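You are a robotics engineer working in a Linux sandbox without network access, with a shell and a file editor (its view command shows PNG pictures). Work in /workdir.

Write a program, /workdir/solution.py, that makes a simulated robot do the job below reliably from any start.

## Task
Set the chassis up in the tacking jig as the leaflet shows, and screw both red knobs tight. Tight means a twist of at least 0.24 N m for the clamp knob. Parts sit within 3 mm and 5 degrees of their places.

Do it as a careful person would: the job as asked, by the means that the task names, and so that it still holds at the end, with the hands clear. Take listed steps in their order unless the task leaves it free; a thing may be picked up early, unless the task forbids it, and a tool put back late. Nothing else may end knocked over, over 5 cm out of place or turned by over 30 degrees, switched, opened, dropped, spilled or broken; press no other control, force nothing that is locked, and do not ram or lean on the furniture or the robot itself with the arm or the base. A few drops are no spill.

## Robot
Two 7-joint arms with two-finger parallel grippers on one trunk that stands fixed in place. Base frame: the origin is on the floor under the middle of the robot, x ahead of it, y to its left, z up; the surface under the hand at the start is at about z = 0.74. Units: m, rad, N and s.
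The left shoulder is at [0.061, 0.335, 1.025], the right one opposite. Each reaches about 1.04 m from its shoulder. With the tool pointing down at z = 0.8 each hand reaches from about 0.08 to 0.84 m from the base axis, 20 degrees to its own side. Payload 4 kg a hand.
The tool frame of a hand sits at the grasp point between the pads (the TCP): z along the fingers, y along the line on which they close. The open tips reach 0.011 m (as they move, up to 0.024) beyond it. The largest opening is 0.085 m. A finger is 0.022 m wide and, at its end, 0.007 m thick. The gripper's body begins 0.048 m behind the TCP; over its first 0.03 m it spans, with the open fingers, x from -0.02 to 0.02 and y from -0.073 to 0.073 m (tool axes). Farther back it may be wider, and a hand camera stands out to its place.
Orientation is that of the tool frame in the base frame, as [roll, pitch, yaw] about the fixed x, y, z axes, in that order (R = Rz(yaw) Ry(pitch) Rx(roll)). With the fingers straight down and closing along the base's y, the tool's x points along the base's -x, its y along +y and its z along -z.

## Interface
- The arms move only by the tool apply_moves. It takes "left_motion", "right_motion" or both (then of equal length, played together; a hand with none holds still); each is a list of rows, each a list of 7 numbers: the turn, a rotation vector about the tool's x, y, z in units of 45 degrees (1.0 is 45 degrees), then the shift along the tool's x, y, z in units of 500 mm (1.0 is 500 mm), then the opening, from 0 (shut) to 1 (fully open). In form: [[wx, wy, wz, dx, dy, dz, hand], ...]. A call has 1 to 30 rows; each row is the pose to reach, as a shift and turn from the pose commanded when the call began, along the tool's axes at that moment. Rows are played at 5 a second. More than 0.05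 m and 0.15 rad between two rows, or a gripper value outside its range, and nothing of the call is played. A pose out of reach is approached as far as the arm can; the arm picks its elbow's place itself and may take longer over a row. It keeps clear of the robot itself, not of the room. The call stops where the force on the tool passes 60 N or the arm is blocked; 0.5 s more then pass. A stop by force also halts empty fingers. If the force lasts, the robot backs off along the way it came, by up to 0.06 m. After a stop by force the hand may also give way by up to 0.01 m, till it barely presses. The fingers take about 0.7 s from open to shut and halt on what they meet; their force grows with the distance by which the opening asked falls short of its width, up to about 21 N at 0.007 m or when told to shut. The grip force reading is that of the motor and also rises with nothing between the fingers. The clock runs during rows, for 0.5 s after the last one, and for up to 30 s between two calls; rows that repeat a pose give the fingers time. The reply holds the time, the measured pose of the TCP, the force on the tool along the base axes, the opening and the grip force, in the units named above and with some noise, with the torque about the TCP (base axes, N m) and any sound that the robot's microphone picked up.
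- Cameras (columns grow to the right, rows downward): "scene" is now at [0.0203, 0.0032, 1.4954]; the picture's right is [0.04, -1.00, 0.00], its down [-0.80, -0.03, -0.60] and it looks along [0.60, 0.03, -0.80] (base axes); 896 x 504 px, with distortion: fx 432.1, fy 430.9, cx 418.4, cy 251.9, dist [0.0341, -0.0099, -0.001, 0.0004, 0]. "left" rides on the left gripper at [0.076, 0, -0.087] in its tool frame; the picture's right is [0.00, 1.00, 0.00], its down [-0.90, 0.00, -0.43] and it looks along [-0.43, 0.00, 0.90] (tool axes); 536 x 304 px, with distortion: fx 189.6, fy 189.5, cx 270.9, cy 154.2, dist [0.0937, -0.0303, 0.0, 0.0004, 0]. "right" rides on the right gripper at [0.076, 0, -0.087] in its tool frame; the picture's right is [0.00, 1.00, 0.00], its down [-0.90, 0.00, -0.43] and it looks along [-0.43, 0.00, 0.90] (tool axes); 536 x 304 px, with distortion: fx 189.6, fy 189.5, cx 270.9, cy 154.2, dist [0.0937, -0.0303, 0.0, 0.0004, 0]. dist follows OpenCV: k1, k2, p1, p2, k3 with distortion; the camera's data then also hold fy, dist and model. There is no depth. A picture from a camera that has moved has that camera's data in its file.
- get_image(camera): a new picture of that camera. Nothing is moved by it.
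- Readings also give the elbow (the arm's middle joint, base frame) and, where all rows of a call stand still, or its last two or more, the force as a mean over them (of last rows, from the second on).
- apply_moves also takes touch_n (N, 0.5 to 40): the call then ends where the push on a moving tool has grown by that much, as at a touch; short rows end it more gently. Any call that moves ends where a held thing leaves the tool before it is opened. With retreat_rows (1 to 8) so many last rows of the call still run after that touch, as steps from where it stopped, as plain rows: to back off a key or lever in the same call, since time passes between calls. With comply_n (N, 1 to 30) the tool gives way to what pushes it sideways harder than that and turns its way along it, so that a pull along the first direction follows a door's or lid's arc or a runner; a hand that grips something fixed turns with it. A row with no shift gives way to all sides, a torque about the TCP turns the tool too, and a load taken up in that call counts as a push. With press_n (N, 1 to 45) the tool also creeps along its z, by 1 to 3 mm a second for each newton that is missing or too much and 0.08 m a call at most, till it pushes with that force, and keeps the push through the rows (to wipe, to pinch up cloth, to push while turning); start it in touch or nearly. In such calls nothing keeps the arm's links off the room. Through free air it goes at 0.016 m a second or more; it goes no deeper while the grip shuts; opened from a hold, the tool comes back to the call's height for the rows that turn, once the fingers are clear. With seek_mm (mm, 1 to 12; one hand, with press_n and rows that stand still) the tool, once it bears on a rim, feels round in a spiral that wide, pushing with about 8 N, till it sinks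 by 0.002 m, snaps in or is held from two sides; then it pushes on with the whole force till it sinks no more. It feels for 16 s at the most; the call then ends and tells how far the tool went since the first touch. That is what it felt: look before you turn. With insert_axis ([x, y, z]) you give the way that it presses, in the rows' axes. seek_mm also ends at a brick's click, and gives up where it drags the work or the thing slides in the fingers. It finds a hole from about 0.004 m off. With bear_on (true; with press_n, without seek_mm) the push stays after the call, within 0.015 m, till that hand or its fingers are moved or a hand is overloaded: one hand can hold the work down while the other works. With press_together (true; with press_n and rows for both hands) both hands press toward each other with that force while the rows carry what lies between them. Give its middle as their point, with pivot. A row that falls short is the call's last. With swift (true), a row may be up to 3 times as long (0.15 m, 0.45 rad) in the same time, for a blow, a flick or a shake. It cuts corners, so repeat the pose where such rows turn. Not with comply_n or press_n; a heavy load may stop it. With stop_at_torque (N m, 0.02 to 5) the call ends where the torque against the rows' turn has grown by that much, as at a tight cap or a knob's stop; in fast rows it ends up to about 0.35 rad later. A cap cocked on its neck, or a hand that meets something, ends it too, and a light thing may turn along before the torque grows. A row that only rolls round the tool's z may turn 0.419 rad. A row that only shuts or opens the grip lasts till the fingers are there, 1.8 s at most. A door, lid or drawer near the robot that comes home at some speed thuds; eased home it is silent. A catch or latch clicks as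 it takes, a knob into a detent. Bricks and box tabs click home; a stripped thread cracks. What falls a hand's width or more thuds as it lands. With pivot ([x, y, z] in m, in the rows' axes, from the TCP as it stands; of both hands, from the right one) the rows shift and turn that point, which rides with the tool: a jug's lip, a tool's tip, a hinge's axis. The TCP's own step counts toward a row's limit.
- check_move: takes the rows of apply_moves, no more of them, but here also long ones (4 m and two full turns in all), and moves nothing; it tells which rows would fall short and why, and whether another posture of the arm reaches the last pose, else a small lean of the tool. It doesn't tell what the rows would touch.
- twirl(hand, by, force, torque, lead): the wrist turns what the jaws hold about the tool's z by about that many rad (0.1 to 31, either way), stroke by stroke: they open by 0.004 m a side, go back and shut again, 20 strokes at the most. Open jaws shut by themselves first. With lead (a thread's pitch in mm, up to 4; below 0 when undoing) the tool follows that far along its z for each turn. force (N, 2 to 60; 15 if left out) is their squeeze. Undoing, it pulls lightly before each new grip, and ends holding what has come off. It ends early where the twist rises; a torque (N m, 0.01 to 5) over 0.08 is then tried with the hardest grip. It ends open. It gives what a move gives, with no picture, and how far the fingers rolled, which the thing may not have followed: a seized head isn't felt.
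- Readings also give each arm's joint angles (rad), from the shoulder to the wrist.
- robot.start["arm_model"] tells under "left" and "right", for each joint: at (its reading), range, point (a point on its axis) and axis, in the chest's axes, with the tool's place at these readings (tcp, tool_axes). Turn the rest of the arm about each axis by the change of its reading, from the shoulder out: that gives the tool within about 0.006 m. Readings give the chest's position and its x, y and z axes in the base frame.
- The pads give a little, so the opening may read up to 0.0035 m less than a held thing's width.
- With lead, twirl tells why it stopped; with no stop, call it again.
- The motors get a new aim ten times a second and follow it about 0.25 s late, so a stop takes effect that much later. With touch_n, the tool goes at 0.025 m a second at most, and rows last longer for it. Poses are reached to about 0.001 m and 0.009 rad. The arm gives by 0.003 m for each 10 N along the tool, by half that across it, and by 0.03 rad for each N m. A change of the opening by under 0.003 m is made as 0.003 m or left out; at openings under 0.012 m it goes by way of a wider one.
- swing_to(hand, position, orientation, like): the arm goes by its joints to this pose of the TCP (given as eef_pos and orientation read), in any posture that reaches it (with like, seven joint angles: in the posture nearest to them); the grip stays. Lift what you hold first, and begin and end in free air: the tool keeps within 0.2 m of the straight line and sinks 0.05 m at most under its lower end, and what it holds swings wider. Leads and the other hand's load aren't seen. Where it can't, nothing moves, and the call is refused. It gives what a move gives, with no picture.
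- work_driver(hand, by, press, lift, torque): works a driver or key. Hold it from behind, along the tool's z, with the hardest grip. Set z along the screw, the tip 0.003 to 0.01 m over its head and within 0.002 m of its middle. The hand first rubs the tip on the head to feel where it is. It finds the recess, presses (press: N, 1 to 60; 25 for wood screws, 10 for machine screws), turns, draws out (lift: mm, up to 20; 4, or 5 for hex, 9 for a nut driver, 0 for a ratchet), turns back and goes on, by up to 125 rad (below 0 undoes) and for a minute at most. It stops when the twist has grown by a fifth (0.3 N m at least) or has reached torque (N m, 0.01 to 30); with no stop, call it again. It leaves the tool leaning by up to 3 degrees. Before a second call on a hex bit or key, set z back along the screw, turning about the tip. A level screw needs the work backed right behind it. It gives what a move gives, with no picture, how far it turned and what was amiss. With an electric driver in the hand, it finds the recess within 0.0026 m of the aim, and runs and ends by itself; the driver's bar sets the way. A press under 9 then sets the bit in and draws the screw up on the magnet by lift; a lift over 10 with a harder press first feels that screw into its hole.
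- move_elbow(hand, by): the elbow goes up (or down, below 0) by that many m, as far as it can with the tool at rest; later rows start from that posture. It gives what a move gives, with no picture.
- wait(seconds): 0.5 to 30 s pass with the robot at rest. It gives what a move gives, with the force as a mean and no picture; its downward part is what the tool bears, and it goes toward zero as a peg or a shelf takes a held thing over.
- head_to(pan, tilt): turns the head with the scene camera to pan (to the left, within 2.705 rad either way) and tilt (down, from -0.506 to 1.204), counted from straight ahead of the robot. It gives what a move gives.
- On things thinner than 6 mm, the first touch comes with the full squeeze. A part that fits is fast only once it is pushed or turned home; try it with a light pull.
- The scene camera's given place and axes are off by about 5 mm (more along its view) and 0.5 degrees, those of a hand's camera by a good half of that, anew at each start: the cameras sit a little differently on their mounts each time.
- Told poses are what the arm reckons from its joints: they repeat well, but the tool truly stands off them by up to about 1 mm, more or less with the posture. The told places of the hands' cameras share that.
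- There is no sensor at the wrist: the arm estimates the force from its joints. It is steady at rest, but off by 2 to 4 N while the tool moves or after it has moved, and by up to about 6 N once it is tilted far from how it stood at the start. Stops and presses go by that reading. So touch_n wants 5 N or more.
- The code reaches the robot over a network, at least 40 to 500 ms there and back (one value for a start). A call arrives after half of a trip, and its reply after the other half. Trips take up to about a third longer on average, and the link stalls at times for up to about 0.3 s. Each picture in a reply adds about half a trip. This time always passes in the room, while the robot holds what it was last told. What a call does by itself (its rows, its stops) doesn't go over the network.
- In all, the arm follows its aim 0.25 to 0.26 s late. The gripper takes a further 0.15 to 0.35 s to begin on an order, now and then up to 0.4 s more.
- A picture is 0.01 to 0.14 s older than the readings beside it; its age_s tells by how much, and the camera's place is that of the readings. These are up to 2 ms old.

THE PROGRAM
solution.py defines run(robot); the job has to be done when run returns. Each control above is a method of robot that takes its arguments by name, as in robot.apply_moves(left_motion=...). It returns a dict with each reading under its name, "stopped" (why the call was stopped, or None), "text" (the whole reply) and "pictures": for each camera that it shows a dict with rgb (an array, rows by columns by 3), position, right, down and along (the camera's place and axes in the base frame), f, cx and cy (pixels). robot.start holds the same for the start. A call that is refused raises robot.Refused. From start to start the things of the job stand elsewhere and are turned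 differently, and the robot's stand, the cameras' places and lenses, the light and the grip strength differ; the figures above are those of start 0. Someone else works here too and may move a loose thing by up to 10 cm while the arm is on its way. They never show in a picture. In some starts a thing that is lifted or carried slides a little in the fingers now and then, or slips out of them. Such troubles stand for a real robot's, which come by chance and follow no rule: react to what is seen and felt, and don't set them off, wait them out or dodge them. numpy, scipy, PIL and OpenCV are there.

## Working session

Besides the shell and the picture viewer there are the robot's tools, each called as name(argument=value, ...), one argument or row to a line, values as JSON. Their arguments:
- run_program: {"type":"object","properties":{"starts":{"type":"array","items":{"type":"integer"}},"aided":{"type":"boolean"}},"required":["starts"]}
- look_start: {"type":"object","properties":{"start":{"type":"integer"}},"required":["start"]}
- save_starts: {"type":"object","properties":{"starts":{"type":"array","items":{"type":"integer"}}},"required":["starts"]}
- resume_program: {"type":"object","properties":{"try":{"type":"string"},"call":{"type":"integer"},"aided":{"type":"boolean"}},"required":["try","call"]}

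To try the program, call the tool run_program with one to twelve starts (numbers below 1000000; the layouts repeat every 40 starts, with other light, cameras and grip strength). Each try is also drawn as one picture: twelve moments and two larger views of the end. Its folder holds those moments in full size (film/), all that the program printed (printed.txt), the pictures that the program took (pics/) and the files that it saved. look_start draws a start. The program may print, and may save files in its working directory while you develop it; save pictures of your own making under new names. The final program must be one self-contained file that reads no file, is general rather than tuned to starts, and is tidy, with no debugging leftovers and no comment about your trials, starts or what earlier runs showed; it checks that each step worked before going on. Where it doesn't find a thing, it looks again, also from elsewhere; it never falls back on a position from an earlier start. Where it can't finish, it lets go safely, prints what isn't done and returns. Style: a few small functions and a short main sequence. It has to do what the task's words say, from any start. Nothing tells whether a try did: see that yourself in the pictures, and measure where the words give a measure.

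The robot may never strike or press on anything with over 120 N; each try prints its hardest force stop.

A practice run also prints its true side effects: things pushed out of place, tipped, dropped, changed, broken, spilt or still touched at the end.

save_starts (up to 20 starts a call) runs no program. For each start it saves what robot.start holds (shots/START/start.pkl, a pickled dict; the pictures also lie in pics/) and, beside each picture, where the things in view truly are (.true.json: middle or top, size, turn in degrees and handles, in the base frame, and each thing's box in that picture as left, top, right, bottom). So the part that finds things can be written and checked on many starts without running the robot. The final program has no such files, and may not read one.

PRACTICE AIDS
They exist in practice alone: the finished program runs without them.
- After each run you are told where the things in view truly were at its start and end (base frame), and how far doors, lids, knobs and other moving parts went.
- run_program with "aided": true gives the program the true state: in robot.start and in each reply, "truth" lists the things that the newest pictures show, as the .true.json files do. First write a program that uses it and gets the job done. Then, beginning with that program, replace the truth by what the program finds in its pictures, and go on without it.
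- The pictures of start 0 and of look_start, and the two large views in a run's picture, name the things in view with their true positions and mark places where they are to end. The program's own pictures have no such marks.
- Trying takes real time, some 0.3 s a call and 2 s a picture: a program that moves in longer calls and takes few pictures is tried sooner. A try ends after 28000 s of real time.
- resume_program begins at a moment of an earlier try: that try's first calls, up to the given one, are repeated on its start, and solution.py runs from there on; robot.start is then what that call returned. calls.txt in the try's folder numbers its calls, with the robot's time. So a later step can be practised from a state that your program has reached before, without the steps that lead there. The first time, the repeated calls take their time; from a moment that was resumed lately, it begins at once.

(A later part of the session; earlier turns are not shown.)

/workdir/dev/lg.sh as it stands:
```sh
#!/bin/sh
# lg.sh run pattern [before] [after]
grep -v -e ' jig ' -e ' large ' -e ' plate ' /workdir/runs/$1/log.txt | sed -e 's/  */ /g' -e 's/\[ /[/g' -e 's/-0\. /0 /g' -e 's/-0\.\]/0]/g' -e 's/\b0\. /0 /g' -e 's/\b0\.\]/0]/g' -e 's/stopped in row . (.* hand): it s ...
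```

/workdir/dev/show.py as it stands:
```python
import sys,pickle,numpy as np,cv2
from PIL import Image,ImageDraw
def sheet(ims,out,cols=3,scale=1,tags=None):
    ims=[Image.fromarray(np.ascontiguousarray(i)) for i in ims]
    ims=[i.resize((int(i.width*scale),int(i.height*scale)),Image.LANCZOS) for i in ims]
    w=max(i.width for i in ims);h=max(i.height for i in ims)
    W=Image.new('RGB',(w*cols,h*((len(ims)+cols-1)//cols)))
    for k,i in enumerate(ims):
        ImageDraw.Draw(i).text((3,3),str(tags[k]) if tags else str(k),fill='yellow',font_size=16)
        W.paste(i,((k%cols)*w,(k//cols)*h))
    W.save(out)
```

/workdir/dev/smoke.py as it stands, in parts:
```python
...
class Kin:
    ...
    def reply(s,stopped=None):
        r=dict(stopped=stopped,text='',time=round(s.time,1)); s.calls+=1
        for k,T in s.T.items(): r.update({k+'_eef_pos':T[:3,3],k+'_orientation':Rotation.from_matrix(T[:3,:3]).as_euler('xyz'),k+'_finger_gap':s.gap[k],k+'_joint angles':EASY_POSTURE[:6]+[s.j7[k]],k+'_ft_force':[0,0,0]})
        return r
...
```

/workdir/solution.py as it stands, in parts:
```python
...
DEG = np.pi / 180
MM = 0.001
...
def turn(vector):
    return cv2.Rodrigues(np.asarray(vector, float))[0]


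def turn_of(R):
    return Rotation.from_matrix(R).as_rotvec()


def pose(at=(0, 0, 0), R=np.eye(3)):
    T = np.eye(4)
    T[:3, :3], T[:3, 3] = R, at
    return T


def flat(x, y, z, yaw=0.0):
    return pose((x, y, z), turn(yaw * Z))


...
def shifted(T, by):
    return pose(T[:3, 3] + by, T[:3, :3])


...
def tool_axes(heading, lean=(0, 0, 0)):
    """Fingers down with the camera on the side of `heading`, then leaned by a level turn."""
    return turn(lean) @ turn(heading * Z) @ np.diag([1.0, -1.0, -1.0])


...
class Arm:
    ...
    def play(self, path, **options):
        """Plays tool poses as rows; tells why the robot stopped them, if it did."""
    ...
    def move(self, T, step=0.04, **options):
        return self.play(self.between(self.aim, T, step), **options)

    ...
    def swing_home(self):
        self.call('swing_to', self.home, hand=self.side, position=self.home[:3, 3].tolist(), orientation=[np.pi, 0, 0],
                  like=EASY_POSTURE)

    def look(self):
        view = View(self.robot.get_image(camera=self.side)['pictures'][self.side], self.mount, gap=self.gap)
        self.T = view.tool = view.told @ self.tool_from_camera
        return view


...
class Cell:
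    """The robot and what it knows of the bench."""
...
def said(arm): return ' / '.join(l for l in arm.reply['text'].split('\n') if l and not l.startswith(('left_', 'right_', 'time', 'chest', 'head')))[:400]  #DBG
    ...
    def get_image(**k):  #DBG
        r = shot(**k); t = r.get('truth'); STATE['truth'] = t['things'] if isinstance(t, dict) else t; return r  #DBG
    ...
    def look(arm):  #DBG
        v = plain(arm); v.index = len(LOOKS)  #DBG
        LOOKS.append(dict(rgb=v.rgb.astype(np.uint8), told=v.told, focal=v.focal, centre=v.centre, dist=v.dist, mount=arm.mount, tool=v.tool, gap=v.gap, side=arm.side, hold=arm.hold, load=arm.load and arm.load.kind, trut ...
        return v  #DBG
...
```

```bash
cd /workdir; W=215 dev/lg.sh 016_start5 '.' | grep -v 'small\|close\|redrive\| down \| gap ' | grep -E 'PLAN|TROUBLE|SEAT|UNSEATED|SLID|pull|spine|t9' | cut -c1-200 | head -90
```

```text
[56] PLAN bar right 1.48 lean [7.5 7.5] head 42 0 [-31.22 0 30.93] swing 0 from [0.53 -0.17 0.75] to [0.62 0.12 0.76] seat 339.4
[60] SEAT bar 0.99 [-0.39 -0.4 0.19][0.2 -0.2 -0.3] | 0.98 [-0.39 -0.1 0.18][3.2 -0.4 -0.3] TRUE [0.5 -1.6 0.5] t0
[62] PLAN bar right 6.21 lean [22.5 22.5] head -34 90 [-2.57 0 30.27] swing 45 from [0.86 -0.3 0.74] to [0.43 0.11 0.74] stop 398.0
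[62] TROUBLE the fingers did not get hold of the bar 330.8 411.1
[108] PLAN bar right 1.81 lean [15. 15.] head -47 45 [42.38 0 28.31] swing 0 from [0.85 -0.31 0.75] to [0.43 0.11 0.74] stop 706.9
[111] PLAN bar right 1.32 lean [7.5 7.5] head 45 0 [-27.22 0 30.93] swing 0 from [0.43 0.12 0.75] to [0.62 -0.02 0.76] seat 743.7
[115] SEAT bar 0.96 [-1.51 0.13 0.26][0.2 -0.2 0.2] | 0.96 [-1.57 0.43 0.24][3.1 -0.3 0.1] TRUE [-0.7 -0.6 0.5] t0
[117] PLAN post right 0.05 lean [0 0] head 15 45 [0 0 59.59] swing 0 from [0.62 -0.16 0.77] to [0.48 0.04 0.74] stop 803.0
[120] again pin 0.57 [0.06 0.17 0.97] tilt 87 2 TRUE [0.8 -1.6 -0.9] t90
[120] PLAN pin right 2.66 lean [-34.04 52.5 ] head -61 -60 [-19.55 0 25.5 ] swing 0 from [0.63 -0.16 0.75] to [0.41 0.06 0.74] stop 837.5
[121] hold 0.58 [0.77 -0.29 0 ][0 0 -0.1] | 0.95 [0.04 -0.35 2.62][-0.2 -2.6 -0.6] 0.0157 TRUE [-0.8 -0.3 3.8] t4 SLID
[123] PLAN pin right 0.32 lean [0 0] head 45 90 [0 0 39.15] swing 0 from [0.41 0.07 0.76] to [0.6 0.1 0.75] seat 871.1
[127] SEAT pin 0.81 [-0.41 0.52 -0.28][0 0 0] | 0.72 [-0.54 0.86 -1.01][-6.6 1.2 0 ] TRUE [0.3 -0.4 0.5] t0
[129] PLAN pin right 1.89 lean [37.5 37.5] head 45 -30 [-10.61 -10.61 30.05] swing 0 from [0.92 -0.18 0.76] to [0.41 0.06 0.74] stop 913.5
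[132] PLAN pin right 0.34 lean [0 0] head 45 90 [0 0 39.15] swing 0 from [0.41 0.06 0.76] to [0.64 0 0.75] seat 948.8
[136] SEAT pin 0.89 [-0.97 -0.22 -0.28][-0.2 -0.3 0 ] | 0.87 [-1.1 -0.49 -1.17][-0.7 -0.3 0 ] TRUE [-0.5 -0.8 0.5] t0
[138] PLAN channel right 0.12 lean [4. 4.] head 85 90 [-1.71 49. 39.46] swing 0 from [0.42 0.31 0.76] to [0.62 0.05 0.77] seat 989.7
[142] SEAT channel 0.91 [-1.1 0.03 0.05][0.2 -0.3 0.3] | 0.85 [-2.13 1.37 0.5 ][-1.2 -0.5 0.4] TRUE [-0.1 -0.6 0.5] t0
[144] again boss 0.48 [0.1 0.36 0.15] tilt 90 2 TRUE [-0.2 -1.1 -0.1] t90
[144] PLAN boss right 13.71 lean [37.5 -52.5] head -35 -105 [-19.55 0 -6.5 ] swing 45 from [0.83 -0.31 0.75] to [0.6 0.1 0.77] seat 1032.6
[144] TROUBLE the fingers did not get hold of the boss 680.7 1046.5
[180] again boss 0.51 [-0.02 -1.06 0.02] tilt 0 2 TRUE [0.2 -1. 0.1] t90
[180] PLAN boss right 0.7 lean [15. 15.] head 0 0 [-2.38 0 29.31] swing 0 from [0.84 -0.31 0.75] to [0.6 0.1 0.77] seat 1229.4
[180] TROUBLE the fingers did not get hold of the boss 1189.3 1240.6
[214] PLAN boss right 0.11 lean [0 0] head 0 15 [0 0 26.15] swing 0 from [0.72 -0.38 0.75] to [0.6 0.1 0.77] seat 1416.2
[218] SEAT boss 0.91 [0.06 0.86 0.5 ][-0.3 0.1 0 ] | 0.83 [-0.09 0.91 0.24][0.1 -0.7 0 ] TRUE [0.3 -0.4 0.5] t0
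[220] again boss 0.52 [0.3 -0.36 0.17] tilt 90 2 TRUE [0.1 -1.1 -0.1] t90
[220] PLAN boss right 4.11 lean [60. -30.] head 41 150 [-16.32 0 -8.84] swing 0 from [0.79 -0.37 0.75] to [0.64 0 0.77] seat 1457.9
[224] SEAT boss 0.83 [-0.33 -0.8 -0.44][0.1 -0.2 0 ] | 0.86 [0.06 -1.05 -0.57][-0.5 -2.3 0 ] TRUE [-0.5 -0.8 0.5] t0
[226] PLAN wall left 0.58 lean [4. 4.] head -13 0 [-25.71 0 43.46] swing 0 from [0.65 0.39 0.77] to [0.62 0.12 0.77] seat 1512.3
[230] SEAT wall 0.78 [0.59 0.94 0.61][-0.1 -0.1 0.1] | 0.88 [1.11 1.4 1.69][-1.2 -0.4 0.1] TRUE [1.5 0.4 0.5] t0
[232] PLAN wall left 0.59 lean [7.5 7.5] head -13 0 [-27.2 0 37.31] swing 0 from [0.66 0.43 0.77] to [0.62 -0.02 0.77] seat 1554.5
[235] hold 0.84 [0 0 0][0 0 -0.1] | 0.75 [0.25 2.02 -1.51][0.3 0.1 0.1] 0.0019 TRUE [0.3 -1. 3.5] t9 
[236] hold 0.88 [0 0.02 0 ][0 0 0] | 0.93 [-1.92 0.02 -0.47][0 1.4 -0.1] 0.0019 TRUE [0.8 -1.1 3.5] t9 
[237] hold 0.91 [0 0.01 0 ][0 0 0] | 0.72 [0.24 2.13 -2.09][0.3 1. 0.3] 0.0019 TRUE [0.7 -0.6 3.5] t9 
[238] hold 0.88 [0 0.01 0 ][0 0 0] | 0.93 [-1.91 -0.04 -0.44][0 1.4 0 ] 0.0019 TRUE [0.1 -0.4 4. ] t9 
[240] SEAT wall 0.51 [0.51 0.29 0.19][0 0.1 0.2] | 0.67 [-3.42 0.53 2.08][-0.1 1.2 -0.1] TRUE [-2.7 -0.6 8.5] t9
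[242] SEAT wall 0.68 [-0.55 0 0.25][0 0 -0.7] | 0.68 [-0.8 0.11 0.8 ][0.2 1.2 -1. ] TRUE [-2.7 -0.6 8.5] t9
[244] PLAN divider left 0.06 lean [0 0] head -13 0 [0 0 37.52] swing 0 from [0.64 0.32 0.77] to [0.62 0.07 0.77] seat 1689.8
[248] SEAT divider 0.88 [0.89 0.9 0.34][-0.1 -0.1 -0.1] | 0.84 [1.21 1.43 1.39][-1.3 0 -0.1] TRUE [1.1 0.4 0.5] t0
[250] PLAN divider left 0.06 lean [0 0] head -13 0 [0 0 37.52] swing 0 from [0.64 0.36 0.77] to [0.62 0.03 0.77] seat 1733.1
[254] SEAT divider 0.89 [0.41 0.18 1.02][0 -0.2 -0.1] | 0.88 [1.66 0.64 2.77][-0.9 0.2 0 ] TRUE [0.7 -0.6 0.5] t0
[256] again spine 0.92 [0.17 0.4 0.13] tilt 0 2 TRUE [1. 0.2 -0.1] t0
[256] PLAN spine left 0.17 lean [0 0] head 77 -90 [0 0 37.52] swing 0 from [0.73 0.36 0.77] to [0.62 0.05 0.77] seat 1779.9
[263] TROUBLE the spine did not go into its seat 1878.4 1504.5
[297] again spine 0.75 [0.69 2.04 0.05] tilt 0 2 TRUE [1.2 -0.5 4.9] t4
[297] PLAN spine left 0.17 lean [0 0] head 78 -90 [0 0 37.52] swing 0 from [0.73 0.36 0.77] to [0.62 0.05 0.77] seat 2072.9
[304] TROUBLE the spine did not go into its seat 2168.6 2062.9
[338] again spine 0.78 [0.38 2.85 0.09] tilt 0 2 TRUE [1. 0 4.9] t4
[338] PLAN spine left 0.18 lean [0 0] head 79 -90 [0 0 37.52] swing 0 from [0.73 0.36 0.77] to [0.62 0.05 0.77] seat 2353.1
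[345] TROUBLE the spine did not go into its seat 2449.0 2333.2
[377] again spine 0.78 [-0.58 1.08 0.11] tilt 0 2 TRUE [0.3 0.1 4.9] t4
[377] PLAN spine left 0.18 lean [0 0] head 79 -90 [0 0 37.52] swing 0 from [0.73 0.36 0.77] to [0.62 0.05 0.77] seat 2622.4
[384] TROUBLE the spine did not go into its seat 2708.7 2612.2
[416] again spine 0.75 [0.78 2.14 0.1 ] tilt 0 2 TRUE [1.2 4.7 4.9] t4
[416] PLAN spine left 0.18 lean [0 0] head 79 -90 [0 0 37.52] swing 0 from [0.73 0.36 0.77] to [0.62 0.05 0.77] seat 2875.1
[423] TROUBLE the spine did not go into its seat 2962.4 2864.9
```

```bash
cd /workdir; W=200 dev/lg.sh 016_start5 '^\[(23[2-9]|24[0-2])\]' ; echo; W=200 dev/lg.sh 016_start10 '.' | grep -v 'small\|close\|redrive\| down \| gap ' | grep -E 'bar|wall|channel|TROUBLE|SLID|seek|draw|lower' | head -60
```

```text
[232] again wall 0.83 [-0.01 1.49 0.02] tilt 0 2 TRUE [0.1 -0.8 0 ] t0
[232] PLAN wall left 0.59 lean [7.5 7.5] head -13 0 [-27.2 0 37.31] swing 0 from [0.66 0.43 0.77] to [0.62 -0.02 0.77] seat 1554.5
[232] down [0.54 -0.1 0.27] None
[232] gap 0.0019 [-0.7 -3. 0.4]
[232] redrive left [2.54 0.17 0.48] [0.28 1. -0.84 1.08 0.82 1.26 -1.05]
[233] hold 1.0 [-0.29 0.59 0 ][0 0 0.3] | 0.75 [0.3 2.51 -1.94][0.4 0.5 0.4] 0.0019 TRUE [0.6 -0.4 -0.1] t3 
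[234] hold 1.0 [-0.21 -0.02 0 ][0 0 0.1] | 0.94 [-0.28 -0.06 -0.23][0 0.1 0.1] 0.0019 TRUE [1.2 -0.7 0.1] t3 
[234] lower [-0.93 -0.86 5.05] [0.02 -0.53 0.38] [-3. -2. 0.7] True
[234] seek [-1.08 -1.18 4.51] [-6.3 -2.4 10.4] None left joints allow a turn about the tool's z of: [4.189, -2.967] / the left tool went since the first touch: [0.0001, 0.0004, -0.0003]
[234] redrive left [2.7 3. -6.29] [0.29 1.01 -0.76 1.12 0.78 1.18 -1.05]
[235] hold 0.84 [0 0 0][0 0 -0.1] | 0.75 [0.25 2.02 -1.51][0.3 0.1 0.1] 0.0019 TRUE [0.3 -1. 3.5] t9 
[236] hold 0.88 [0 0.02 0 ][0 0 0] | 0.93 [-1.92 0.02 -0.47][0 1.4 -0.1] 0.0019 TRUE [0.8 -1.1 3.5] t9 
[236] lower [-0.76 -1.01 4.83] [0.17 -0.36 0.02] [-3. -0.6 0.6] True
[236] seek [-2.65 -1.99 4.51] [-0.6 -2.4 6.3] None left joints allow a turn about the tool's z of: [4.363, -2.967] / the left tool went since the first touch: [-0.002, -0.0009, -0.0002]
[236] redrive left [-2.5 0.6 -5.89] [0.32 0.98 -0.69 1.15 0.72 1.15 -1.05]
[237] hold 0.91 [0 0.01 0 ][0 0 0] | 0.72 [0.24 2.13 -2.09][0.3 1. 0.3] 0.0019 TRUE [0.7 -0.6 3.5] t9 
[238] hold 0.88 [0 0.01 0 ][0 0 0] | 0.93 [-1.91 -0.04 -0.44][0 1.4 0 ] 0.0019 TRUE [0.1 -0.4 4. ] t9 
[238] lower [0.72 -0.69 5.98] [0.01 -0.52 0.22] [-0.4 -1. 0.5] True
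[238] seek [-3.65 -1.09 4.39] [-1.3 -1.5 8.9] None left joints allow a turn about the tool's z of: [4.363, -2.967] / the left tool went since the first touch: [-0.0041, -0.0003, -0.0012]
[238] redrive left [0.9 2.2 -6.1] [0.34 0.98 -0.64 1.16 0.69 1.1 -1.02]
[240] SEAT wall 0.51 [0.51 0.29 0.19][0 0.1 0.2] | 0.67 [-3.42 0.53 2.08][-0.1 1.2 -0.1] TRUE [-2.7 -0.6 8.5] t9
[242] SEAT wall 0.68 [-0.55 0 0.25][0 0 -0.7] | 0.68 [-0.8 0.11 0.8 ][0.2 1.2 -1. ] TRUE [-2.7 -0.6 8.5] t9
[242] redrive left [-1.63 0.15 1.5 ] [-0.33 0.8 -0.81 1.41 0.6 1.19 -0.34]

[49] lower [-0.11 0.95 -2.56] [-0.06 -0.02 0.16] [0.1 1.1 2.4] False
[52] lower [0.3 0.28 -2.68] [0.04 -0.04 0.05] [-1.1 -0.4 0.9] False
[54] again bar 0.88 [2.64 -1.26 -0.69] tilt 0 2 TRUE [-2.1 0.4 -0.2] t0
[54] PLAN bar left 1.33 lean [7.5 7.5] head -11 0 [27.22 0 30.93] swing 0 from [0.49 -0.06 0.75] to [0.67 0.07 0.76] seat 316.9
[56] lower [0.26 -0.12 3.86] [-0.06 -0.02 -0.11] [0.5 -1.6 -0.1] True
[56] seek [4.12 2.2 1.04] [-0.9 0.6 5.5] None left joints allow a turn about the tool's z of: [4.189, -3.142] / the left tool went since the first touch: [0.0032, 0.0027, -0.0032]
[56] draw [0.51 2.59 0.79] [2.4 1.2 5.1] False
[58] SEAT bar 0.92 [3.28 -0.24 1.51][0.1 -1.3 0.5] | 0.91 [3.28 -0.44 2.03][-1.1 -2.6 0.2] TRUE [1.8 -0.2 1.8] t2
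[60] SEAT bar 0.91 [1.7 -0.1 -0.11][-0.2 -1.7 0.5] | 0.99 [3.81 -0.3 0.1 ][-2.3 -2.1 0.4] TRUE [1.8 -0.2 1.8] t2
[62] again bar 0.89 [1.15 -1.3 -0.13] tilt 0 2 TRUE [-1.3 -0.4 0.1] t0
[62] PLAN bar left 1.32 lean [7.5 7.5] head -41 0 [27.22 0 30.93] swing 0 from [0.54 -0.17 0.75] to [0.67 -0.07 0.76] seat 372.6
[63] hold 0.71 [-0.01 -1.16 0 ][0 0 0.1] | 0.94 [-1.83 -1.1 3.89][0 -5.3 -0.1] 0.0158 TRUE [-2.1 0.5 4.6] t0 SLID
[64] lower [0.56 -0.67 4.36] [-0.36 0.13 -0.05] [0.1 -0.7 1.4] True
[64] seek [-2.12 2.68 -1.48] [-0.5 1.3 1.9] SANK
[64] draw [-2.73 2.96 -1.21] [6.3 -0.6 -0.2] False
[66] SEAT bar 0.99 [0.19 -0.12 -0.28][0 0 -0.3] | 0.99 [0.18 -0.16 -0.37][-0.6 -0.1 -0.3] TRUE [-1.1 -0.2 -0.2] t0
[69] hold 0.64 [-0.56 -1.1 0 ][0 0 0] | 0.92 [-1.8 -1.11 -0.16][-0.2 -1.5 0 ] 0.0155 TRUE [-1.1 0.2 -0.6] t0 SLID
[70] lower [0.36 1.44 9.84] [0.26 -0.08 -0.04] [-0.1 1.8 3. ] True
[70] seek [0.22 1.98 -0.26] [-0.7 -0.8 2.2] SANK
[75] hold 0.47 [0.06 -0.27 0 ][0 0 0] | 0.86 [-3.95 -0.1 2.35][0.1 -1.4 0 ] 0.0158 TRUE [0.5 1.7 3. ] t0 SLID
[76] lower [-0.69 -0.21 8.08] [0.06 0.19 0.26] [-2.6 0 0.8] True
[76] seek [-0.45 -3.08 -3.74] [-0.7 0.1 3.2] SANK
[80] again channel 0.93 [-3.04 -0.44 0.96] tilt 0 2 TRUE [1.5 0.5 -1. ] t0
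[80] PLAN channel right 0.11 lean [0 0] head 92 90 [0 49. 39.52] swing 0 from [0.51 0.22 0.76] to [0.67 0 0.77] seat 491.2
[82] lower [0.02 0.74 2.68] [0.56 -0.53 -0.13] [-2.8 -1.3 -0.8] True
[82] seek [-2.64 0.45 2.63] [7.1 -3.6 4.8] None right joints allow a turn about the tool's z of: [4.363, -2.443] / the right tool went since the first touch: [-0.0034, -0.0008, -0.0007]
[84] SEAT channel 0.41 [-0.58 0.1 0.53][-0.6 -0.6 -0.2] | 0.82 [-4.44 0.01 3.35][0.5 -1.9 -0.2] TRUE [-2.7 -0.2 1.8] t2
[86] SEAT channel 0.45 [-0.77 1.43 1.24][0.4 0 0.5] | 0.93 [-4.17 2.03 3.19][-0.3 -2.7 0.1] TRUE [-2.7 -0.2 1.8] t2
[86] UNSEATED channel
[88] again channel 0.91 [2.82 -1.91 -0.92] tilt 3 2 TRUE [-1.3 -0.4 -0.5] t2
[88] PLAN channel left 0.14 lean [0.32 0 ] head -90 -90 [0 -49. 39.52] swing 0 from [0.67 0 0.79] to [0.67 0 0.77] seat 557.8
[90] lower [0.69 0.1 2.9 ] [0.33 -0.79 -0.25] [-3.3 0.1 0.6] True
[90] seek [-1.84 -0.81 1.35] [2.4 4. 4. ] None left joints allow a turn about the tool's z of: [2.443, -4.363] / the left tool went since the first touch: [-0.0036, 0.0, -0.002]
[92] SEAT channel 0.94 [-0.76 -0.75 2.15][-0.1 -1.8 -0.4] | 0.92 [-0.78 -0.79 2.19][0 -2.1 -0.4] TRUE [-2.7 -1.2 1.8] t2
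[95] hold 0.4 [0 0.86 0 ][0 0 0] | 0.84 [-2.01 -1.4 -0.31][-0.2 -0.9 0 ] 0.0155 TRUE [-1.5 0 -0.5] t0 SLID
[96] lower [0.24 0.1 18.82] [0.3 0.26 0.18] [-0.6 -1.3 -0.3] True
[96] seek [-3.36 3.36 -1.66] [0.6 -1.1 0.8] SANK
[102] lower [1.12 -0.1 17.54] [0.05 -0.04 -0.14] [-2.2 0.1 -0.1] True
[102] seek [-3.29 1.07 -3.56] [-0.1 -1.1 3. ] SANK
[108] again wall 1.0 [-0.72 -0.19 0.08] tilt 0 2 TRUE [-0.8 -0.2 -0.1] t0
[108] PLAN wall left 0.57 lean [4. 4.] head 11 0 [-25.71 0 43.46] swing 0 from [0.7 0.35 0.77] to [0.67 0.07 0.77] seat 714.4
[110] lower [1.18 -0.39 39.99] [-0.2 -0.52 0.26] [-1.4 -1.1 2.2] True
[110] seek [5.4 -1.64 29.43] [-1.6 -1.7 1.3] SANK
[112] lower [1.51 -0.88 34.05] [0.08 -0.53 -0.22] [-0.9 0.4 0.4] True
[112] seek [3.48 -1.21 27.48] [-2. -0.6 3.3] SANK
[114] lower [0.95 -0.42 28.51] [-0.34 -0.46 0.22] [-0.8 -0.7 0 ] True
[114] seek [9.32 -0.14 22.03] [-0.3 -1.5 2.2] SANK
[115] lower [0.6 0.3 11.8] [0.04 0.24 -0.03] [-0.8 -0.2 2.5] True
[115] seek [-2.46 1.7 10.81] [-0.7 -4.1 9.7] None left joints allow a turn about the tool's z of: [3.84, -3.316] / the left tool went since the first touch: [-0.0029, 0.0005, -0.0007]
[115] TROUBLE the wall did not go into its seat 795.3 707.8
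[157] again wall 0.36 [-1.65 -2.05 0.01] tilt 0 2 TRUE [-2.4 18.7 -8. ] t90
[157] TROUBLE the wall is no longer where it was 954.1 946.7
[199] again wall 1.0 [-0.02 0.35 -0.12] tilt 0 2 TRUE [-0.9 -0.2 0.1] t0
[199] PLAN wall left 0.57 lean [4. 4.] head 10 0 [-25.71 0 43.46] swing 0 from [0.7 0.39 0.77] to [0.67 0.07 0.77] seat 1113.5
[201] lower [-0.07 1.63 18.06] [0.04 -0.13 0.2 ] [-0.9 1.4 1.9] True
[201] seek [0.14 1.09 1.35] [-1.4 -0.7 1.2] SANK
[203] SEAT wall 0.96 [0.9 -0.65 1.06][0.1 -0.5 0.3] | 0.97 [1.17 -0.79 2.18][0.5 -2.8 -0.2] TRUE [-0.2 -1.2 1.8] t2
[203] TROUBLE no wall was found 1143.3 1106.5
[221] again wall 0.45 [-0.02 -0.95 0.02] tilt 0 2 TRUE [1.4 -19.1 -8. ] t90
[221] PLAN wall left 0.58 lean [7.5 7.5] head 11 0 [-27.2 0 37.31] swing 0 from [0.7 0.39 0.77] to [0.67 -0.07 0.77] seat 1221.5
```

```bash
cd /workdir; grep -h ' cal ' runs/016_start*/log.txt; grep ' jig ' runs/016_start10/log.txt | head -24; grep -h END runs/016_start*/log.txt; nproc; free -g | head -2
```

```text
[5] cal left [621.34  50.96 760.01] -89.7642 0.9596 [ 0.13  2.6   4.38  1.   -4.39  3.91]
[10] cal right [620.7   50.74 759.75] -90.0049 0.9701 [ 1.18  1.02  3.17 -7.79 -0.65 -0.22]
[5] cal left [672.    -0.32 759.78] -89.7024 0.9959 [ 0.34 -2.07  0.67 -2.2   0.44  0.59]
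[10] cal right [669.33   0.81 760.63] -89.5436 0.9286 [-2.66  3.44 -2.01  1.7  -1.54 -3.66]
[5] cal left [670.53  -0.62 759.79] -90.0127 0.9945 [ 3.92  0.93 -0.42 -0.84  2.54  2.  ]
[10] cal right [669.85  -0.3  759.34] -89.9931 0.9879 [ 0.68 -0.02  0.67  3.72 -5.43 -0.89]
[5] cal left [620.69  50.33 759.53] -89.4648 0.9784 [-2.16 -0.18 -7.47 -3.67  3.02 -3.93]
[10] cal right [619.5   50.9  759.55] -89.6497 0.9392 [ 1.11 -1.85 -2.67 -3.52  0.37 -4.73]
[5] cal left [619.96 -49.74 760.01] -90.1422 0.9783 [ 0.8   0.86 -1.23 -0.12 -0.88 -0.88]
[10] cal right [620.22 -48.26 758.49] -90.1827 0.9892 [ 1.5  -0.83 -0.3  -1.65 -0.5  -1.28]
[5] cal left [620.33  98.8  759.87] -90.2037 0.9959 [ 0.39  1.06  1.05  1.87 -2.08 -2.68]
[10] cal right [621.05  99.41 759.66] -89.927 0.9987 [ 1.75 -0.41 -3.23 -1.47  0.06  2.43]
[55] jig 0.92 [ 1.31 -0.15 -0.19] -0.0865
[56] jig 0.9 [ 1.24 -0.35 -0.12] -0.0621
[63] jig 0.94 [ 0.57 -0.71 -0.19] -0.0557
[64] jig 0.88 [ 0.55 -0.74 -0.26] -0.0607
[69] jig 0.92 [ 1.23 -0.41  0.35] -0.1097
[70] jig 0.91 [ 1.26 -0.36  0.39] -0.1418
[75] jig 1.0 [-1.84  0.19  0.58] -0.0305
[76] jig 0.99 [-1.74  0.08  0.79] -0.0413
[81] jig 1.0 [-0.83  0.    0.42] -0.1185
[82] jig 1.0 [-0.8   0.    0.57] -0.0664
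[89] jig 1.0 [1.26 0.   0.03] -0.1491
[90] jig 1.0 [1.09 0.   0.14] -0.1429
[95] jig 0.97 [ 1.25 -0.15  0.1 ] -0.0888
[96] jig 0.95 [ 1.17 -0.22  0.06] -0.0903
[101] jig 0.9 [-1.96  0.49  0.57] 0.0392
[102] jig 0.9 [-2.02  0.59  0.66] 0.0345
[109] jig 0.99 [ 1.1  -0.18  0.17] -0.0749
[110] jig 0.99 [ 1.28 -0.2   0.33] -0.078
[111] jig 0.98 [ 1.59 -0.04  0.19] -0.0623
[112] jig 0.98 [ 1.46 -0.09  0.07] -0.0775
[113] jig 0.96 [ 1.46 -0.32  0.1 ] -0.0636
[114] jig 0.98 [ 1.37 -0.24 -0.02] -0.0642
[200] jig 1.0 [ 1.54 -0.36  0.26] -0.092
[201] jig 1.0 [ 1.54 -0.17  0.3 ] -0.0839
[272] END 1698 cpu 242
[305] END 1678 cpu 228
[205] END 1280 cpu 341
[423] END 2823 cpu 335
[190] END 1195 cpu 241
[268] END 2054 cpu 155
2
               total        used        free      shared  buff/cache   available
Mem:               3           0           3           0           0           3
```

```bash
cd /workdir/dev; python lk.py 016_start10 raw 1 2 3 4 5 6; cat h.py dbg.py smoke.py
```

```text
import pickle,json,time,sys,glob,os
sys.path.insert(0,'/workdir/dev')
from show import sheet
exec(compile(''.join(open(f).read() for f in sorted(glob.glob('/workdir/dev/p[0-9]_*.py'))),'/workdir/solution_dev.py','exec'))
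open('/workdir/solution_dev.py','w').write(''.join(open(f).read() for f in sorted(glob.glob('/workdir/dev/p[0-9]_*.py'))))
np.set_printoptions(precision=3,suppress=True,linewidth=170)
NAMES={'chassis channel':'channel','spine plate':'spine','vented end wall':'wall','arched divider':'divider','copper backing bar':'bar','locating pin':'pin','weld boss':'boss','heel post':'post','clamp strap':'strap','thick washer':'washer','clamp knob':'knob'}
STARTS=[0,5,7,9,10,15,18,22,24,25,26,38,39]
def load(s):
    f=[f for f in sorted(glob.glob(f'/workdir/runs/01[0-2]_start{s}/shots.pkl'))][-1]
    S=pickle.load(open(f,'rb')); mounts={k:np.zeros(6) for k in ('left','right','scene')}
    V=[]; truth=[]
    for p in S:
        v=View(p,mounts[p['side']],p['T'],p['gap']); v.side=p['side']; v.tag=p['tag']; V.append(v)
        for t in p['truth'] or []:
            k=NAMES.get(t['name'],t['name'])
            if not any(u['kind']==k and np.allclose(u['centre'],t['centre'],atol=0.004) for u in truth): truth.append(dict(t,kind=k))
    return V,truth
def overlay(v,P,scale=4,margin=10,size=None):
    u=v.project(P); lo=np.maximum(u.min(0)-margin,0).astype(int); hi=np.minimum(u.max(0)+margin,v.size).astype(int)
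    if size: scale=size/max(hi-lo)
    im=cv2.resize(v.rgb[lo[1]:hi[1],lo[0]:hi[0]].astype(np.uint8),None,fx=scale,fy=scale,interpolation=cv2.INTER_CUBIC)
    for p in (u-lo+.5)*scale-.5: cv2.circle(im,(int(p[0]*16),int(p[1]*16)),14,(255,0,255),-1,cv2.LINE_AA,4)
    return im
def loadcal(s):
    V,truth=load(s); out,m=pickle.load(open(f'/tmp/cal{s}.pkl','rb'))
    for v in V: v.mount[:]=m[v.side]
    return V,truth,out
def rect(v,o,ex,ey,w,h,res=0.001,step=0.05):
    a=np.arange(-w/2,w/2,res); b=np.arange(-h/2,h/2,res); A,B=np.meshgrid(a,b)
    im=sample(v.rgb,v.project(np.array(o)+A[...,None]*ex+B[...,None]*ey)).astype(np.uint8)
    for k in range(-20,21):
        x=int(round((k*step+w/2)/res)); y=int(round((k*step+h/2)/res)); c=(255,0,0) if k==0 else (0,255,255)
        if 0<=x<im.shape[1]: im[::5,x]=c
        if 0<=y<im.shape[0]: im[y,::5]=c
    return im
class FakeRobot:
    def __init__(s,st): s.start=pickle.load(open(f'/workdir/shots/{st}/start.pkl','rb'))
from lk import *
def why(cell,part,target,opening=None):
    others=cell.besides(part); kind=part.kind; width=GRIPS[kind][0]*MM; poses,costs=grips(kind); opening=opening or max(width+.006,.012)
    for arm in cell.arms:
        ok=[]
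        for T in (part.T,target):
            room=Room(others,Thing(kind,T)); tools=T@symmetries(kind)@poses[:,None]
            st=reach_costs(arm,tools,room,width,45*DEG,0.025); f=np.isfinite(st); r=np.zeros_like(f)
            idx=np.argwhere(f); tl=tools[f]
            r[f]=np.concatenate([np.isfinite(room.cost(tl[k:k+200],width,opening)) for k in range(0,len(tl),200)]) if len(tl) else []
            ok.append((f.any(1),r.any(1)))
        both=ok[0][1]&ok[1][1]
        print(arm.side,len(poses),'reach',ok[0][0].sum(),ok[1][0].sum(),'room',ok[0][1].sum(),ok[1][1].sum(),'both',both.sum(), 'rank',(costs<costs[both].min()).sum() if both.any() else None)
def cell_of(a):
    if 'start' in a: return cell_at(a,27)[0]
    cell=Cell(FakeRobot(int(a))); cell.things=[Thing(k,T) for k,T in pickle.load(open(f'/tmp/things{a}.pkl','rb'))]; cell.jig=cell.things[0].T; return cell
def upto(cell,kind):
    for k,goal,e in open_seats(cell):
        if k==kind: return goal
        p=cell.loose(k)[0]; p.T=goal; p.placed=True
def plot(cell,path='/workdir/v/a.png'):
    h=height_map(cell.things); im=cv2.applyColorMap(np.clip((h-TABLE)*2500+40*(h>TABLE+.001),0,255).astype(np.uint8),cv2.COLORMAP_TURBO)[::-1,::-1]
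    return np.ascontiguousarray(im[...,::-1])
# kinematic stand-in: control flow and routes only, vision is stubbed
from lk import *
import h
LOG=[]
h.log=lambda *a:LOG.append(a); h.keep=lambda *a:None; h.end_log=lambda c:None
def start_log(cell): STATE['cell']=cell
h.start_log=start_log
class Kin:
    class Refused(Exception): pass
    def __init__(s,st):
        s.start=FakeRobot(st).start; s.time=0; s.calls=0; s.arm={k:Arm(s,k) for k in ('left','right')}; s.T={k:a.T.copy() for k,a in s.arm.items()}; s.gap=dict(left=.085,right=.085); s.j7={k:a.joints[6] for k,a in s.arm.items()}; s.worst=1
    def reply(s,stopped=None):
        r=dict(stopped=stopped,text='',time=round(s.time,1)); s.calls+=1
        for k,T in s.T.items(): r.update({k+'_eef_pos':T[:3,3],k+'_orientation':Rotation.from_matrix(T[:3,:3]).as_euler('xyz'),k+'_finger_gap':s.gap[k],k+'_joint angles':EASY_POSTURE[:6]+[s.j7[k]],k+'_ft_force':[0,0,0]})
        return r
    def apply_moves(s,left_motion=None,right_motion=None,**o):
        k='left' if left_motion else 'right'; rows=np.array(left_motion or right_motion); assert len(rows)<=30; T0=last=s.T[k]; a=s.arm[k]
        for r in rows:
            T=T0@pose(r[3:6]*.5,turn(r[:3]*45*DEG))
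            if np.linalg.norm((T-last)[:3,3])>0.05 or np.linalg.norm(turn_of(T[:3,:3].T@last[:3,:3]))>0.15: raise s.Refused('row too long')
            last=T; s.j7[k]+=wrap(-a.sign*a.posture(T)[2]-s.j7[k]); s.worst=min(s.worst,a.elbow_lead(T))
            if abs(s.j7[k])>3.05: print('   j7 limit',k,T[:3,3])
        s.T[k]=shifted(last,-Z*0.008*('seek_mm' in o)); s.gap[k]=rows[-1,6]*WIDE if rows[-1,6]>0 else STATE['width']; s.time+=0.2*len(rows)+0.7
        return s.reply()
    def swing_to(s,hand,position,orientation,like): s.T[hand]=pose(position,tool_axes(0)); s.j7[hand]=0.35; return s.reply()
    def twirl(s,hand,**o): return s.reply('the twist at the wrist rose to the torque asked for')
    def get_image(s,camera):
        p=dict(s.start['pictures'][camera])
        if camera!='scene': C=s.T[camera]@inverse(s.arm[camera].tool_from_camera); p.update(position=C[:3,3],right=C[:3,0],down=C[:3,1],along=C[:3,2])
        return {'pictures':{camera:p}}
take0=h.take
def take(cell,part,plan): STATE['width']=GRIPS[part.kind][0]*MM; take0(cell,part,plan)
h.take=take
h.fit_pose=lambda kind,T,*a,**k:(T,0.9)
h.recognise=lambda kind,spot,*a:(0.9,min(STATE['cell'].loose(kind),key=lambda p:np.linalg.norm(p.middle[:2]-spot)).T)
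for a in sys.argv[1:]:
    things=[Thing(k,T) for k,T in (pickle.load(open(f'/tmp/things{a}.pkl','rb')))]
    h.search_bench=lambda *a:(1,things[0].T); h.calibrate=lambda v,T:(T,1)
    def find_missing(cell,views): cell.things=things
    h.find_missing=find_missing; LOG.clear(); r=Kin(int(a)%40); t0=time.time(); print(a,end=' '); h.run(r)
    print('   sim',round(r.time),'calls',r.calls,'lead',round(r.worst,3),'cpu',round(time.time()-t0),'stops',sum(l[0]=='PLAN' and 'stop' in [x for x in l if isinstance(x,str)] for l in LOG),flush=True)
    for l in LOG:
        if l[0]=='CRASH': print(l[1])
```

```bash
cd /workdir; ls runs; for d in runs/00*; do echo "== $d $(wc -l < $d/printed.txt)"; done; du -sh runs; df -h . | tail -1
```

```text
003_start0
004_start0
005_start0
006_start0
007_start0
008_start8
009_start5
010_start5
011_start0
011_start10
011_start15
011_start18
011_start22
011_start24
011_start25
011_start26
011_start38
011_start39
011_start7
011_start9
012_start1
012_start2
012_start3
012_start4
013_start0
013_start1
013_start2
013_start3
013_start4
013_start8
016_start0
016_start10
016_start2
016_start5
016_start7
016_start9
== runs/003_start0 70
== runs/004_start0 9
== runs/005_start0 36
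== runs/006_start0 36
== runs/007_start0 0
== runs/008_start8 38
== runs/009_start5 25
2.3G	runs
/dev/vda        252G  3.8G   78G   5% /
```

```bash
cd /workdir; cat runs/005_start0/printed.txt | cut -c1-170 | head -40; echo; cat runs/006_start0/printed.txt | cut -c1-170 | head -40; sed -n '/def run/,$p' runs/006_start0/solution.py | head -40
```

```text
jig 0 [-0.0001  0.0001  0.0002] [-0.0016  0.002   0.0006] [ 0.485  0.984 -0.447  0.82   0.377  1.398  2.33 ]
jig -45 [ 0.0001 -0.0004  0.0003] [ 0.0004 -0.      0.0018] [ 0.677  1.014  0.079  0.681 -0.068  1.449  1.731]
jig -90 [ 0.0001 -0.0002 -0.0001] [ 0.0066 -0.      0.0012] [ 0.681  1.108  0.166  0.475 -0.145  1.559  0.967]
jig -135 [ 0.0002  0.0002 -0.0004] [-0.0016  0.002  -0.0014] [ 0.564  1.25  -0.59   0.218  0.559  1.712  0.098]
jig -180 [-0.0004 -0.0001 -0.0002] [-0.0016 -0.002   0.002 ] [ 0.604  1.155  0.134  0.372 -0.124  1.614 -0.553]
jig -225 [ 0.0005 -0.0008 -0.    ] [0.0036 0.002  0.0014] [ 0.628  1.066  0.279  0.576 -0.246  1.522 -1.262]
jig -270 [-0.0002 -0.0016 -0.0023] [ 0.0006 -0.      0.0008] [ 0.716  0.983  0.445  0.801 -0.37   1.415 -1.97 ]
jigc 0 0.07 [-0.0001  0.     -0.0019] [ 0.0016 -0.007   0.0016] [ 0.607  1.237 -0.621  0.384  0.576  1.59   2.316]
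jigc 0 -0.07 [0.0003 0.     0.0003] [ 0.0036 -0.      0.0004] [ 0.318  0.955 -0.515  1.025  0.433  1.257  2.367]
jigc -90 0.07 it found no way there; nothing moved
jigc -90 -0.07 [-0.0001  0.0001  0.0005] [-0.0016  0.002   0.0032] [ 0.67   0.967  0.34   0.911 -0.288  1.304  1.182]
jigc -180 0.07 it found no way there; nothing moved
jigc -180 -0.07 [ 0.0002  0.0002 -0.    ] [ 0.0004  0.     -0.002 ] [ 0.661  0.993  0.431  0.876 -0.368  1.333 -0.326]
chan [0.0003 0.0002 0.0003] [ 0.0016 -0.005  -0.0001] [ 0.475  0.902 -0.641  1.372  0.567  1.051  0.986]
chan [0.0007 0.0001 0.0014] [-0.0036 -0.     -0.0013] [ 0.929  0.799  0.211  1.398 -0.188  0.963 -0.045]
chan [-0.0001  0.0008 -0.001 ] [ 0.0005 -0.0016  0.0031] [ 0.442  0.745 -0.651  1.836  1.072  0.581  1.997]
pin [-0.0004 -0.0003  0.0004] [-0.0066 -0.004   0.0016] [-0.756  1.072 -1.227  1.684  1.082  1.222  2.391]
pin [-0.     -0.0005  0.0001] [ 0.0016  0.0016 -0.0029] [-1.194  1.157 -1.286  2.281  1.984  0.674  2.124]
post [ 0.0005 -0.0004 -0.0002] [-0.0067  0.0016 -0.0031] [-1.023  1.145 -1.368  2.08   1.459  0.614  2.845]
strap [-0.0001 -0.0013  0.0002] [ 0.0006  0.     -0.002 ] [-0.283  0.92  -0.897  1.703  0.859  0.962  1.665]
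washer [-0.0002 -0.0005 -0.0006] [-0.0006  0.003   0.003 ] [ 0.119  0.892  0.023  1.218 -0.021  1.035 -0.089]
washer [-0.0018 -0.      0.0003] [-0.0075 -0.0398 -0.0305] [0.147 1.414 0.021 0.108 0.058 1.998 0.19 ]
knob it found no way there; nothing moved
knob [-0.0009  0.0002  0.0002] [ 0.0012 -0.0021  0.0014] [-0.271  1.    -0.698  1.395  1.182  0.616  2.218]
stud [ 0.0003 -0.0009 -0.0004] [-0.0041 -0.0031  0.0026] [-0.063  0.791 -0.827  1.761  1.246  0.541  2.185]
rack [ 0.     -0.0003 -0.0007] [ 0.0016 -0.002  -0.0033] [ 0.33   0.888  0.688  1.29  -0.564  1.159 -2.304]
rack [-0.0007  0.0004  0.    ] [-0.0006  0.      0.0035] [-0.157  0.852 -0.274  1.23   0.232  1.089 -1.274]
rack [ 0.0002  0.0005 -0.0003] [ 0.0006  0.     -0.0017] [-0.255  0.906 -0.522  1.206  0.447  1.14   0.155]
wall [0.0006 0.0004 0.    ] [ 0.0009 -0.0001 -0.0013] [-0.401  1.251 -0.339  0.585 -0.073  1.655 -0.888]
div [-0.0008  0.0006 -0.0006] [-0.0007 -0.0006 -0.0065] [ 0.021  0.81  -0.398  1.562  0.805  0.935  1.183]
spine it found no way there; nothing moved
spine [-0.0004 -0.0009  0.0002] [-0.0013 -0.0019 -0.0021] [ 0.173  0.796  0.428  1.588 -0.958  0.632 -1.876]
chan [-0.     -0.0001  0.0004] [-0.0005 -0.0001 -0.002 ] [ 0.051  0.901 -0.389  1.443 -0.127  1.14  -0.902]
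jig 0 [ 0.0003 -0.0005 -0.0004] [ 0.0016  0.003  -0.0006] [ 0.141  0.911 -0.777  1.148  0.614  1.304  2.274]
jig -90 [-0.0002  0.0005 -0.0013] [ 0.0036 -0.002  -0.0038] [ 0.691  0.864  0.621  1.117 -0.476  1.293 -1.686]
jig -180 [ 0.0004 -0.0002  0.0001] [0.0036 0.002  0.003 ] [ 0.307  0.967 -0.363  0.836  0.3    1.381 -0.581]

stopped stopped in row 2 (right hand): the force on the tool changed by as much as was asked; the commanded pose now lies on the row's line, as far along as the tool got
touch 1 0.0851 [ 0.3994 -0.3606  0.7511] [ 0.  -1.9  0.9] stopped in row 2 (right hand): the force on the tool changed by as much as was asked; the commanded pose now lie
   [ 0.3994 -0.3603  0.7512] [ 0.1 -1.7  0.3]
stopped stopped in row 2 (right hand): the force on the tool changed by as much as was asked; the commanded pose now lies on the row's line, as far along as the tool got
touch 0.5 0.0428 [ 0.3988 -0.3594  0.7625] [-0.9 -0.1  1.1] stopped in row 2 (right hand): the force on the tool changed by as much as was asked; the commanded pose now l
   [ 0.3998 -0.3598  0.7622] [ 1.3 -1.6 -1.3]
stopped stopped in row 2 (right hand): the force on the tool changed by as much as was asked; the commanded pose now lies on the row's line, as far along as the tool got
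touch 0.2 0.0167 [ 0.3997 -0.36    0.7645] [ 0.2 -2.4  1.9] stopped in row 2 (right hand): the force on the tool changed by as much as was asked; the commanded pose now l
   [ 0.3998 -0.36    0.7645] [ 0.4 -2.2  0.7]
stopped stopped in row 2 (right hand): the force on the tool changed by as much as was asked; the commanded pose now lies on the row's line, as far along as the tool got
touch 0 0.0 [ 0.4003 -0.3598  0.7642] [ 0.9 -0.6  0. ] stopped in row 2 (right hand): the force on the tool changed by as much as was asked; the commanded pose now lies o
   [ 0.4004 -0.3599  0.7642] [ 0.9 -0.7 -0.5]
fine 0 0 [-0.5  0.  -0.3] [ 3.4 -4.9  1.6] [-0.7 -2.9 -0.4]
fine 0 1 [-0.8  0.  -0.7] [ 1.4 -5.9  1.6] [-0.8 -3.3 -0.5]
fine 0 2 [0.1 0.1 0.3] [1.4 2.1 1.6] [ 0.  -2.7 -1.8]
fine 0 3 [0.2 0.1 0.3] [ 2.4  2.1 -7.3] [-1.7 -3.  -0.2]
  wait [0.2 0.1 0.3] [ 2.4  2.1 -7.3] [-1.7 -3.1 -0.2]
fine 1 0 [-0.2  0.2  0.2] [0.1 5.1 6. ] [ 0.3 -3.   1. ]
fine 1 1 [ 0.1 -0.3 -0.8] [ 1.1 -3.9 -1.8] [-1.  -2.  -0.2]
fine 1 2 [ 0.1 -0.3  0.2] [ 1.1 -3.9 -1.8] [ 0.6 -3.1 -0.2]
fine 1 3 [-0.  -0.1  0.3] [-5.6  7.1 -3.7] [-0.7 -2.6 -0.4]
  wait [ 0.1 -0.2  0.3] [-5.6  7.1 -3.7] [-0.7 -2.7 -0.3]
fine 2 0 [-0.4  0.6 -0.1] [ 1.6 -5.8  0.2] [-1.  -2.  -0.6]
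fine 2 1 [ 0.3 -0.5 -0. ] [ 1.8  3.2 -0.8] [ 1.4 -2.4  1.4]
fine 2 2 [-0.4  0.6 -0. ] [-0.6  3.2  0.2] [-1.2 -0.9  0.9]
fine 2 3 [-0.2  0.3 -0.1] [1.6 3.2 0.2] [-0.6 -1.   0.6]
  wait [-0.2  0.3 -0.1] [1.6 3.2 0.2] [-0.7 -0.9  0.7]
fine 3 0 [ 0.2 -0.2  0.2] [-5.3 -4.5  1.3] [ 0.4 -2.4 -1.8]
fine 3 1 [ 0.3 -0.5  0.2] [ 3.6 -4.5  0.3] [ 0.5 -0.9 -0.9]
fine 3 2 [ 0.4 -0.5  0.2] [ 3.4  4.5 -0.7] [-1.4 -0.8 -0.4]
fine 3 3 [-0.8  0.9 -0.7] [-4.3 -6.5  1.3] [-1.2 -1.2 -0.6]
  wait [-0.7  0.7 -0.6] [-4.3 -4.5  1.3] [-1.  -1.1 -0.5]
grip 0.0 16.8 [ 1.9  0.2 -0.7]
back [0.557  0.3056 0.9286] [ 1.5 -1.3  0.7]
grip 0.0 16.8 [-1.6 -0.4  1.2]
back [0.5628 0.3063 0.9165] [-0.9  0.8  0.5]
def run(robot):
    L=Arm(robot,'left'); A=Arm(robot,'right')
    L.go([0.35,0.5,1.1])
    info=[]
    P=np.array([0.40,-0.36,0.80])
    A.go([0.40,-0.36,0.9],down(np.pi)); A.go(P,down(np.pi))
    for g in (1,0.5,0.2,0):
        A.go(P,down(np.pi),g=g,hold=5); A.go(P,down(np.pi))
        r=A.go(P-[0,0,0.06],down(np.pi),touch_n=6)
        print('touch',g,A.gap,A.p,A.f, r['stopped'])
        A.read(robot.wait(seconds=1)); print('  ',A.p,A.f)
        A.go(P,down(np.pi)); A.look(f'own {g}')
    rng=np.random.default_rng(0)
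    for k in range(4):
        T=P+rng.normal(size=3)*0.01; R=down(np.pi+rng.normal()*0.2,rng.normal()*0.2)
        for i in range(4):
            A.go(T,R); print('fine',k,i,np.round((A.p-T)*1000,1),np.round(Rot.from_matrix(A.R.T@R).as_rotvec()*1000,1),A.f)
        A.read(robot.wait(seconds=1)); print('  wait',np.round((A.p-T)*1000,1),np.round(Rot.from_matrix(A.R.T@R).as_rotvec()*1000,1),A.f)
    G=np.array([0.42,-0.06,0.95])
    A.go([0.4,-0.36,0.95]); A.go(G,down(np.pi)); A.go(G,down(np.pi))
    view(L,G+[0,0,0.09],0.30,-90,5,'side')
    info.append((A.p,A.R,A.gap))
    A.go(G,down(np.pi/2)); A.go(G,down(np.pi/2))
    for g in (0,0.2,0.5,1):
        A.go(G,down(np.pi/2),g=g,hold=5); L.look(f'front {g}'); info.append((A.p,A.R,A.gap))
    A.go(G,down(0)); A.go(G,down(0)); L.look('side2'); info.append((A.p,A.R,A.gap))
    A.go(G,down(-np.pi/2)); A.go(G,down(-np.pi/2),g=0.3,hold=5); L.look('front2'); info.append((A.p,A.R,A.gap))
    A.go([0.4,-0.36,0.95])
    L.swing([0.55,0.3,0.95],down(np.pi))
    for pos,yaw in (([0.607,0.295],65+90),([0.707,0.312],65)):
        R=down(np.pi+np.radians(yaw))
        L.go([*pos,0.9],R,g=0.25); L.go([*pos,0.83],R); L.go([*pos,0.83],R); L.look('pre')
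        L.go([*pos,0.790],R,step=0.015); L.go([*pos,0.790],R); L.go(g=0,hold=5); print('grip',L.gap,L.last['left_grasp_force'],L.f); L.look('held')
        L.go([*pos,0.85],R,step=0.01); L.look('lifted')
        H=np.array([0.45,0.08,0.93]); L.go([*pos,0.93],R); L.go(H,down(0)); L.go(H,down(0)); L.look('carried')
        view(A,H-[0,0,0.015],0.19,90,10,'plate'); info.append((L.p,L.R,L.gap))
        L.go([*pos,0.93],R); L.go([*pos,0.83],R); L.go([*pos,0.83],R); L.go([*pos,0.788],R,touch_n=6); print('back',L.p,L.f)
        L.go(g=0.25,hold=4); L.go([*pos,0.9],R)
    pickle.dump((A.shots,L.shots,info),open('shots.pkl','wb'))
```

```bash
cd /workdir/dev; cp ../solution.py solution_016.py; mkdir -p bak016; cp p*.py bak016/; cat build.sh; cat > x_fine.py <<'E'


def run(robot):
    cell = Cell(robot); L, R = cell.arms
    for arm in cell.arms: arm.swing_home()
    rng = np.random.default_rng(1)
    def raw(arm, T, tag, n=1, rep=0, **o):
        A = arm.aim
        path = [pose(A[:3, 3] + (T - A)[:3, 3] * t, turn(turn_of(T[:3, :3] @ A[:3, :3].T) * t) @ A[:3, :3]) for t in np.arange(1, n + 1) / n] + [T] * rep
        arm.play(path, **o); arm.aim = T
        print(tag, 'cmd', T[:3, 3] * 1000, 'meas', arm.T[:3, 3] * 1000, 'err', (arm.T - T)[:3, 3] * 1000, turn_of(arm.T[:3, :3] @ T[:3, :3].T) / DEG, arm.force, arm.reply['stopped'] and 'STOP')
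    arm = L; arm.aim = arm.home.copy()
    P = pose((0.62, 0.12, 0.92), tool_axes(0))
    raw(arm, P, 'go', 20, 2)
    for k in range(10): raw(arm, shifted(P, (0.25 * k * MM, -0.25 * k * MM, 0)), 'step')
    for k in range(8): raw(arm, P @ flat(0, 0, 0, 0.15 * k * DEG), 'yaw')
    for k in range(8):
        Q = pose(P[:3, 3] + rng.normal(size=3) * (0.04, 0.04, 0.003), tool_axes(rng.normal() * 0.7, rng.normal(size=3) * (0.05, 0.1, 0)))
        raw(arm, Q, 'far', 20, 2); raw(arm, Q, ' again'); raw(arm, shifted(Q, -Z * 0.012), ' down', 4, touch_n=7)
        raw(arm, shifted(Q, -Z * 0.04), ' down', 9, touch_n=7); raw(arm, shifted(Q, -Z * 0.04), ' again')
    # how close the two hands may come
    for a in cell.arms: a.opening = 0.02
    C = np.array([0.45, 0, 0.9])
    for dx in (0.05, 0.04, 0.03):
        GL = pose(C + X * dx / 2, tool_axes(0, -X * 45 * DEG)); GR = pose(C - X * dx / 2, tool_axes(0, X * 45 * DEG))
        GL, GR = (shifted(G, -G[:3, 2] * 0.015) for G in (GL, GR))
        L.move(GL); print('L', (L.T - GL)[:3, 3] * 1000, L.joints, L.reply['stopped'])
        for back in (0.15, 0.08, 0.04, 0.02, 0):
            G = shifted(GR, -GR[:3, 2] * back); R.move(G, touch_n=10) if back < 0.1 else R.move(G)
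            print('R', dx, back, (R.T - G)[:3, 3] * 1000, R.force, R.joints, R.reply['stopped'], said(R))
        R.look(); L.look(); robot.get_image(camera='scene')
        R.move(shifted(GR, -GR[:3, 2] * 0.15))
E
cat p[0-9]_*.py x_fine.py > ../solution.py
```

```text
#!/bin/sh
# build.sh: debug build; build.sh final: strips the #DBG lines
cd /workdir/dev
if [ "$1" = final ]; then cat p[0-8]_*.py | grep -v '#DBG' > ../solution.py; else cat p[0-9]_*.py > ../solution.py; fi
python -c "import ast;ast.parse(open('../solution.py').read())" && wc -l ../solution.py
```

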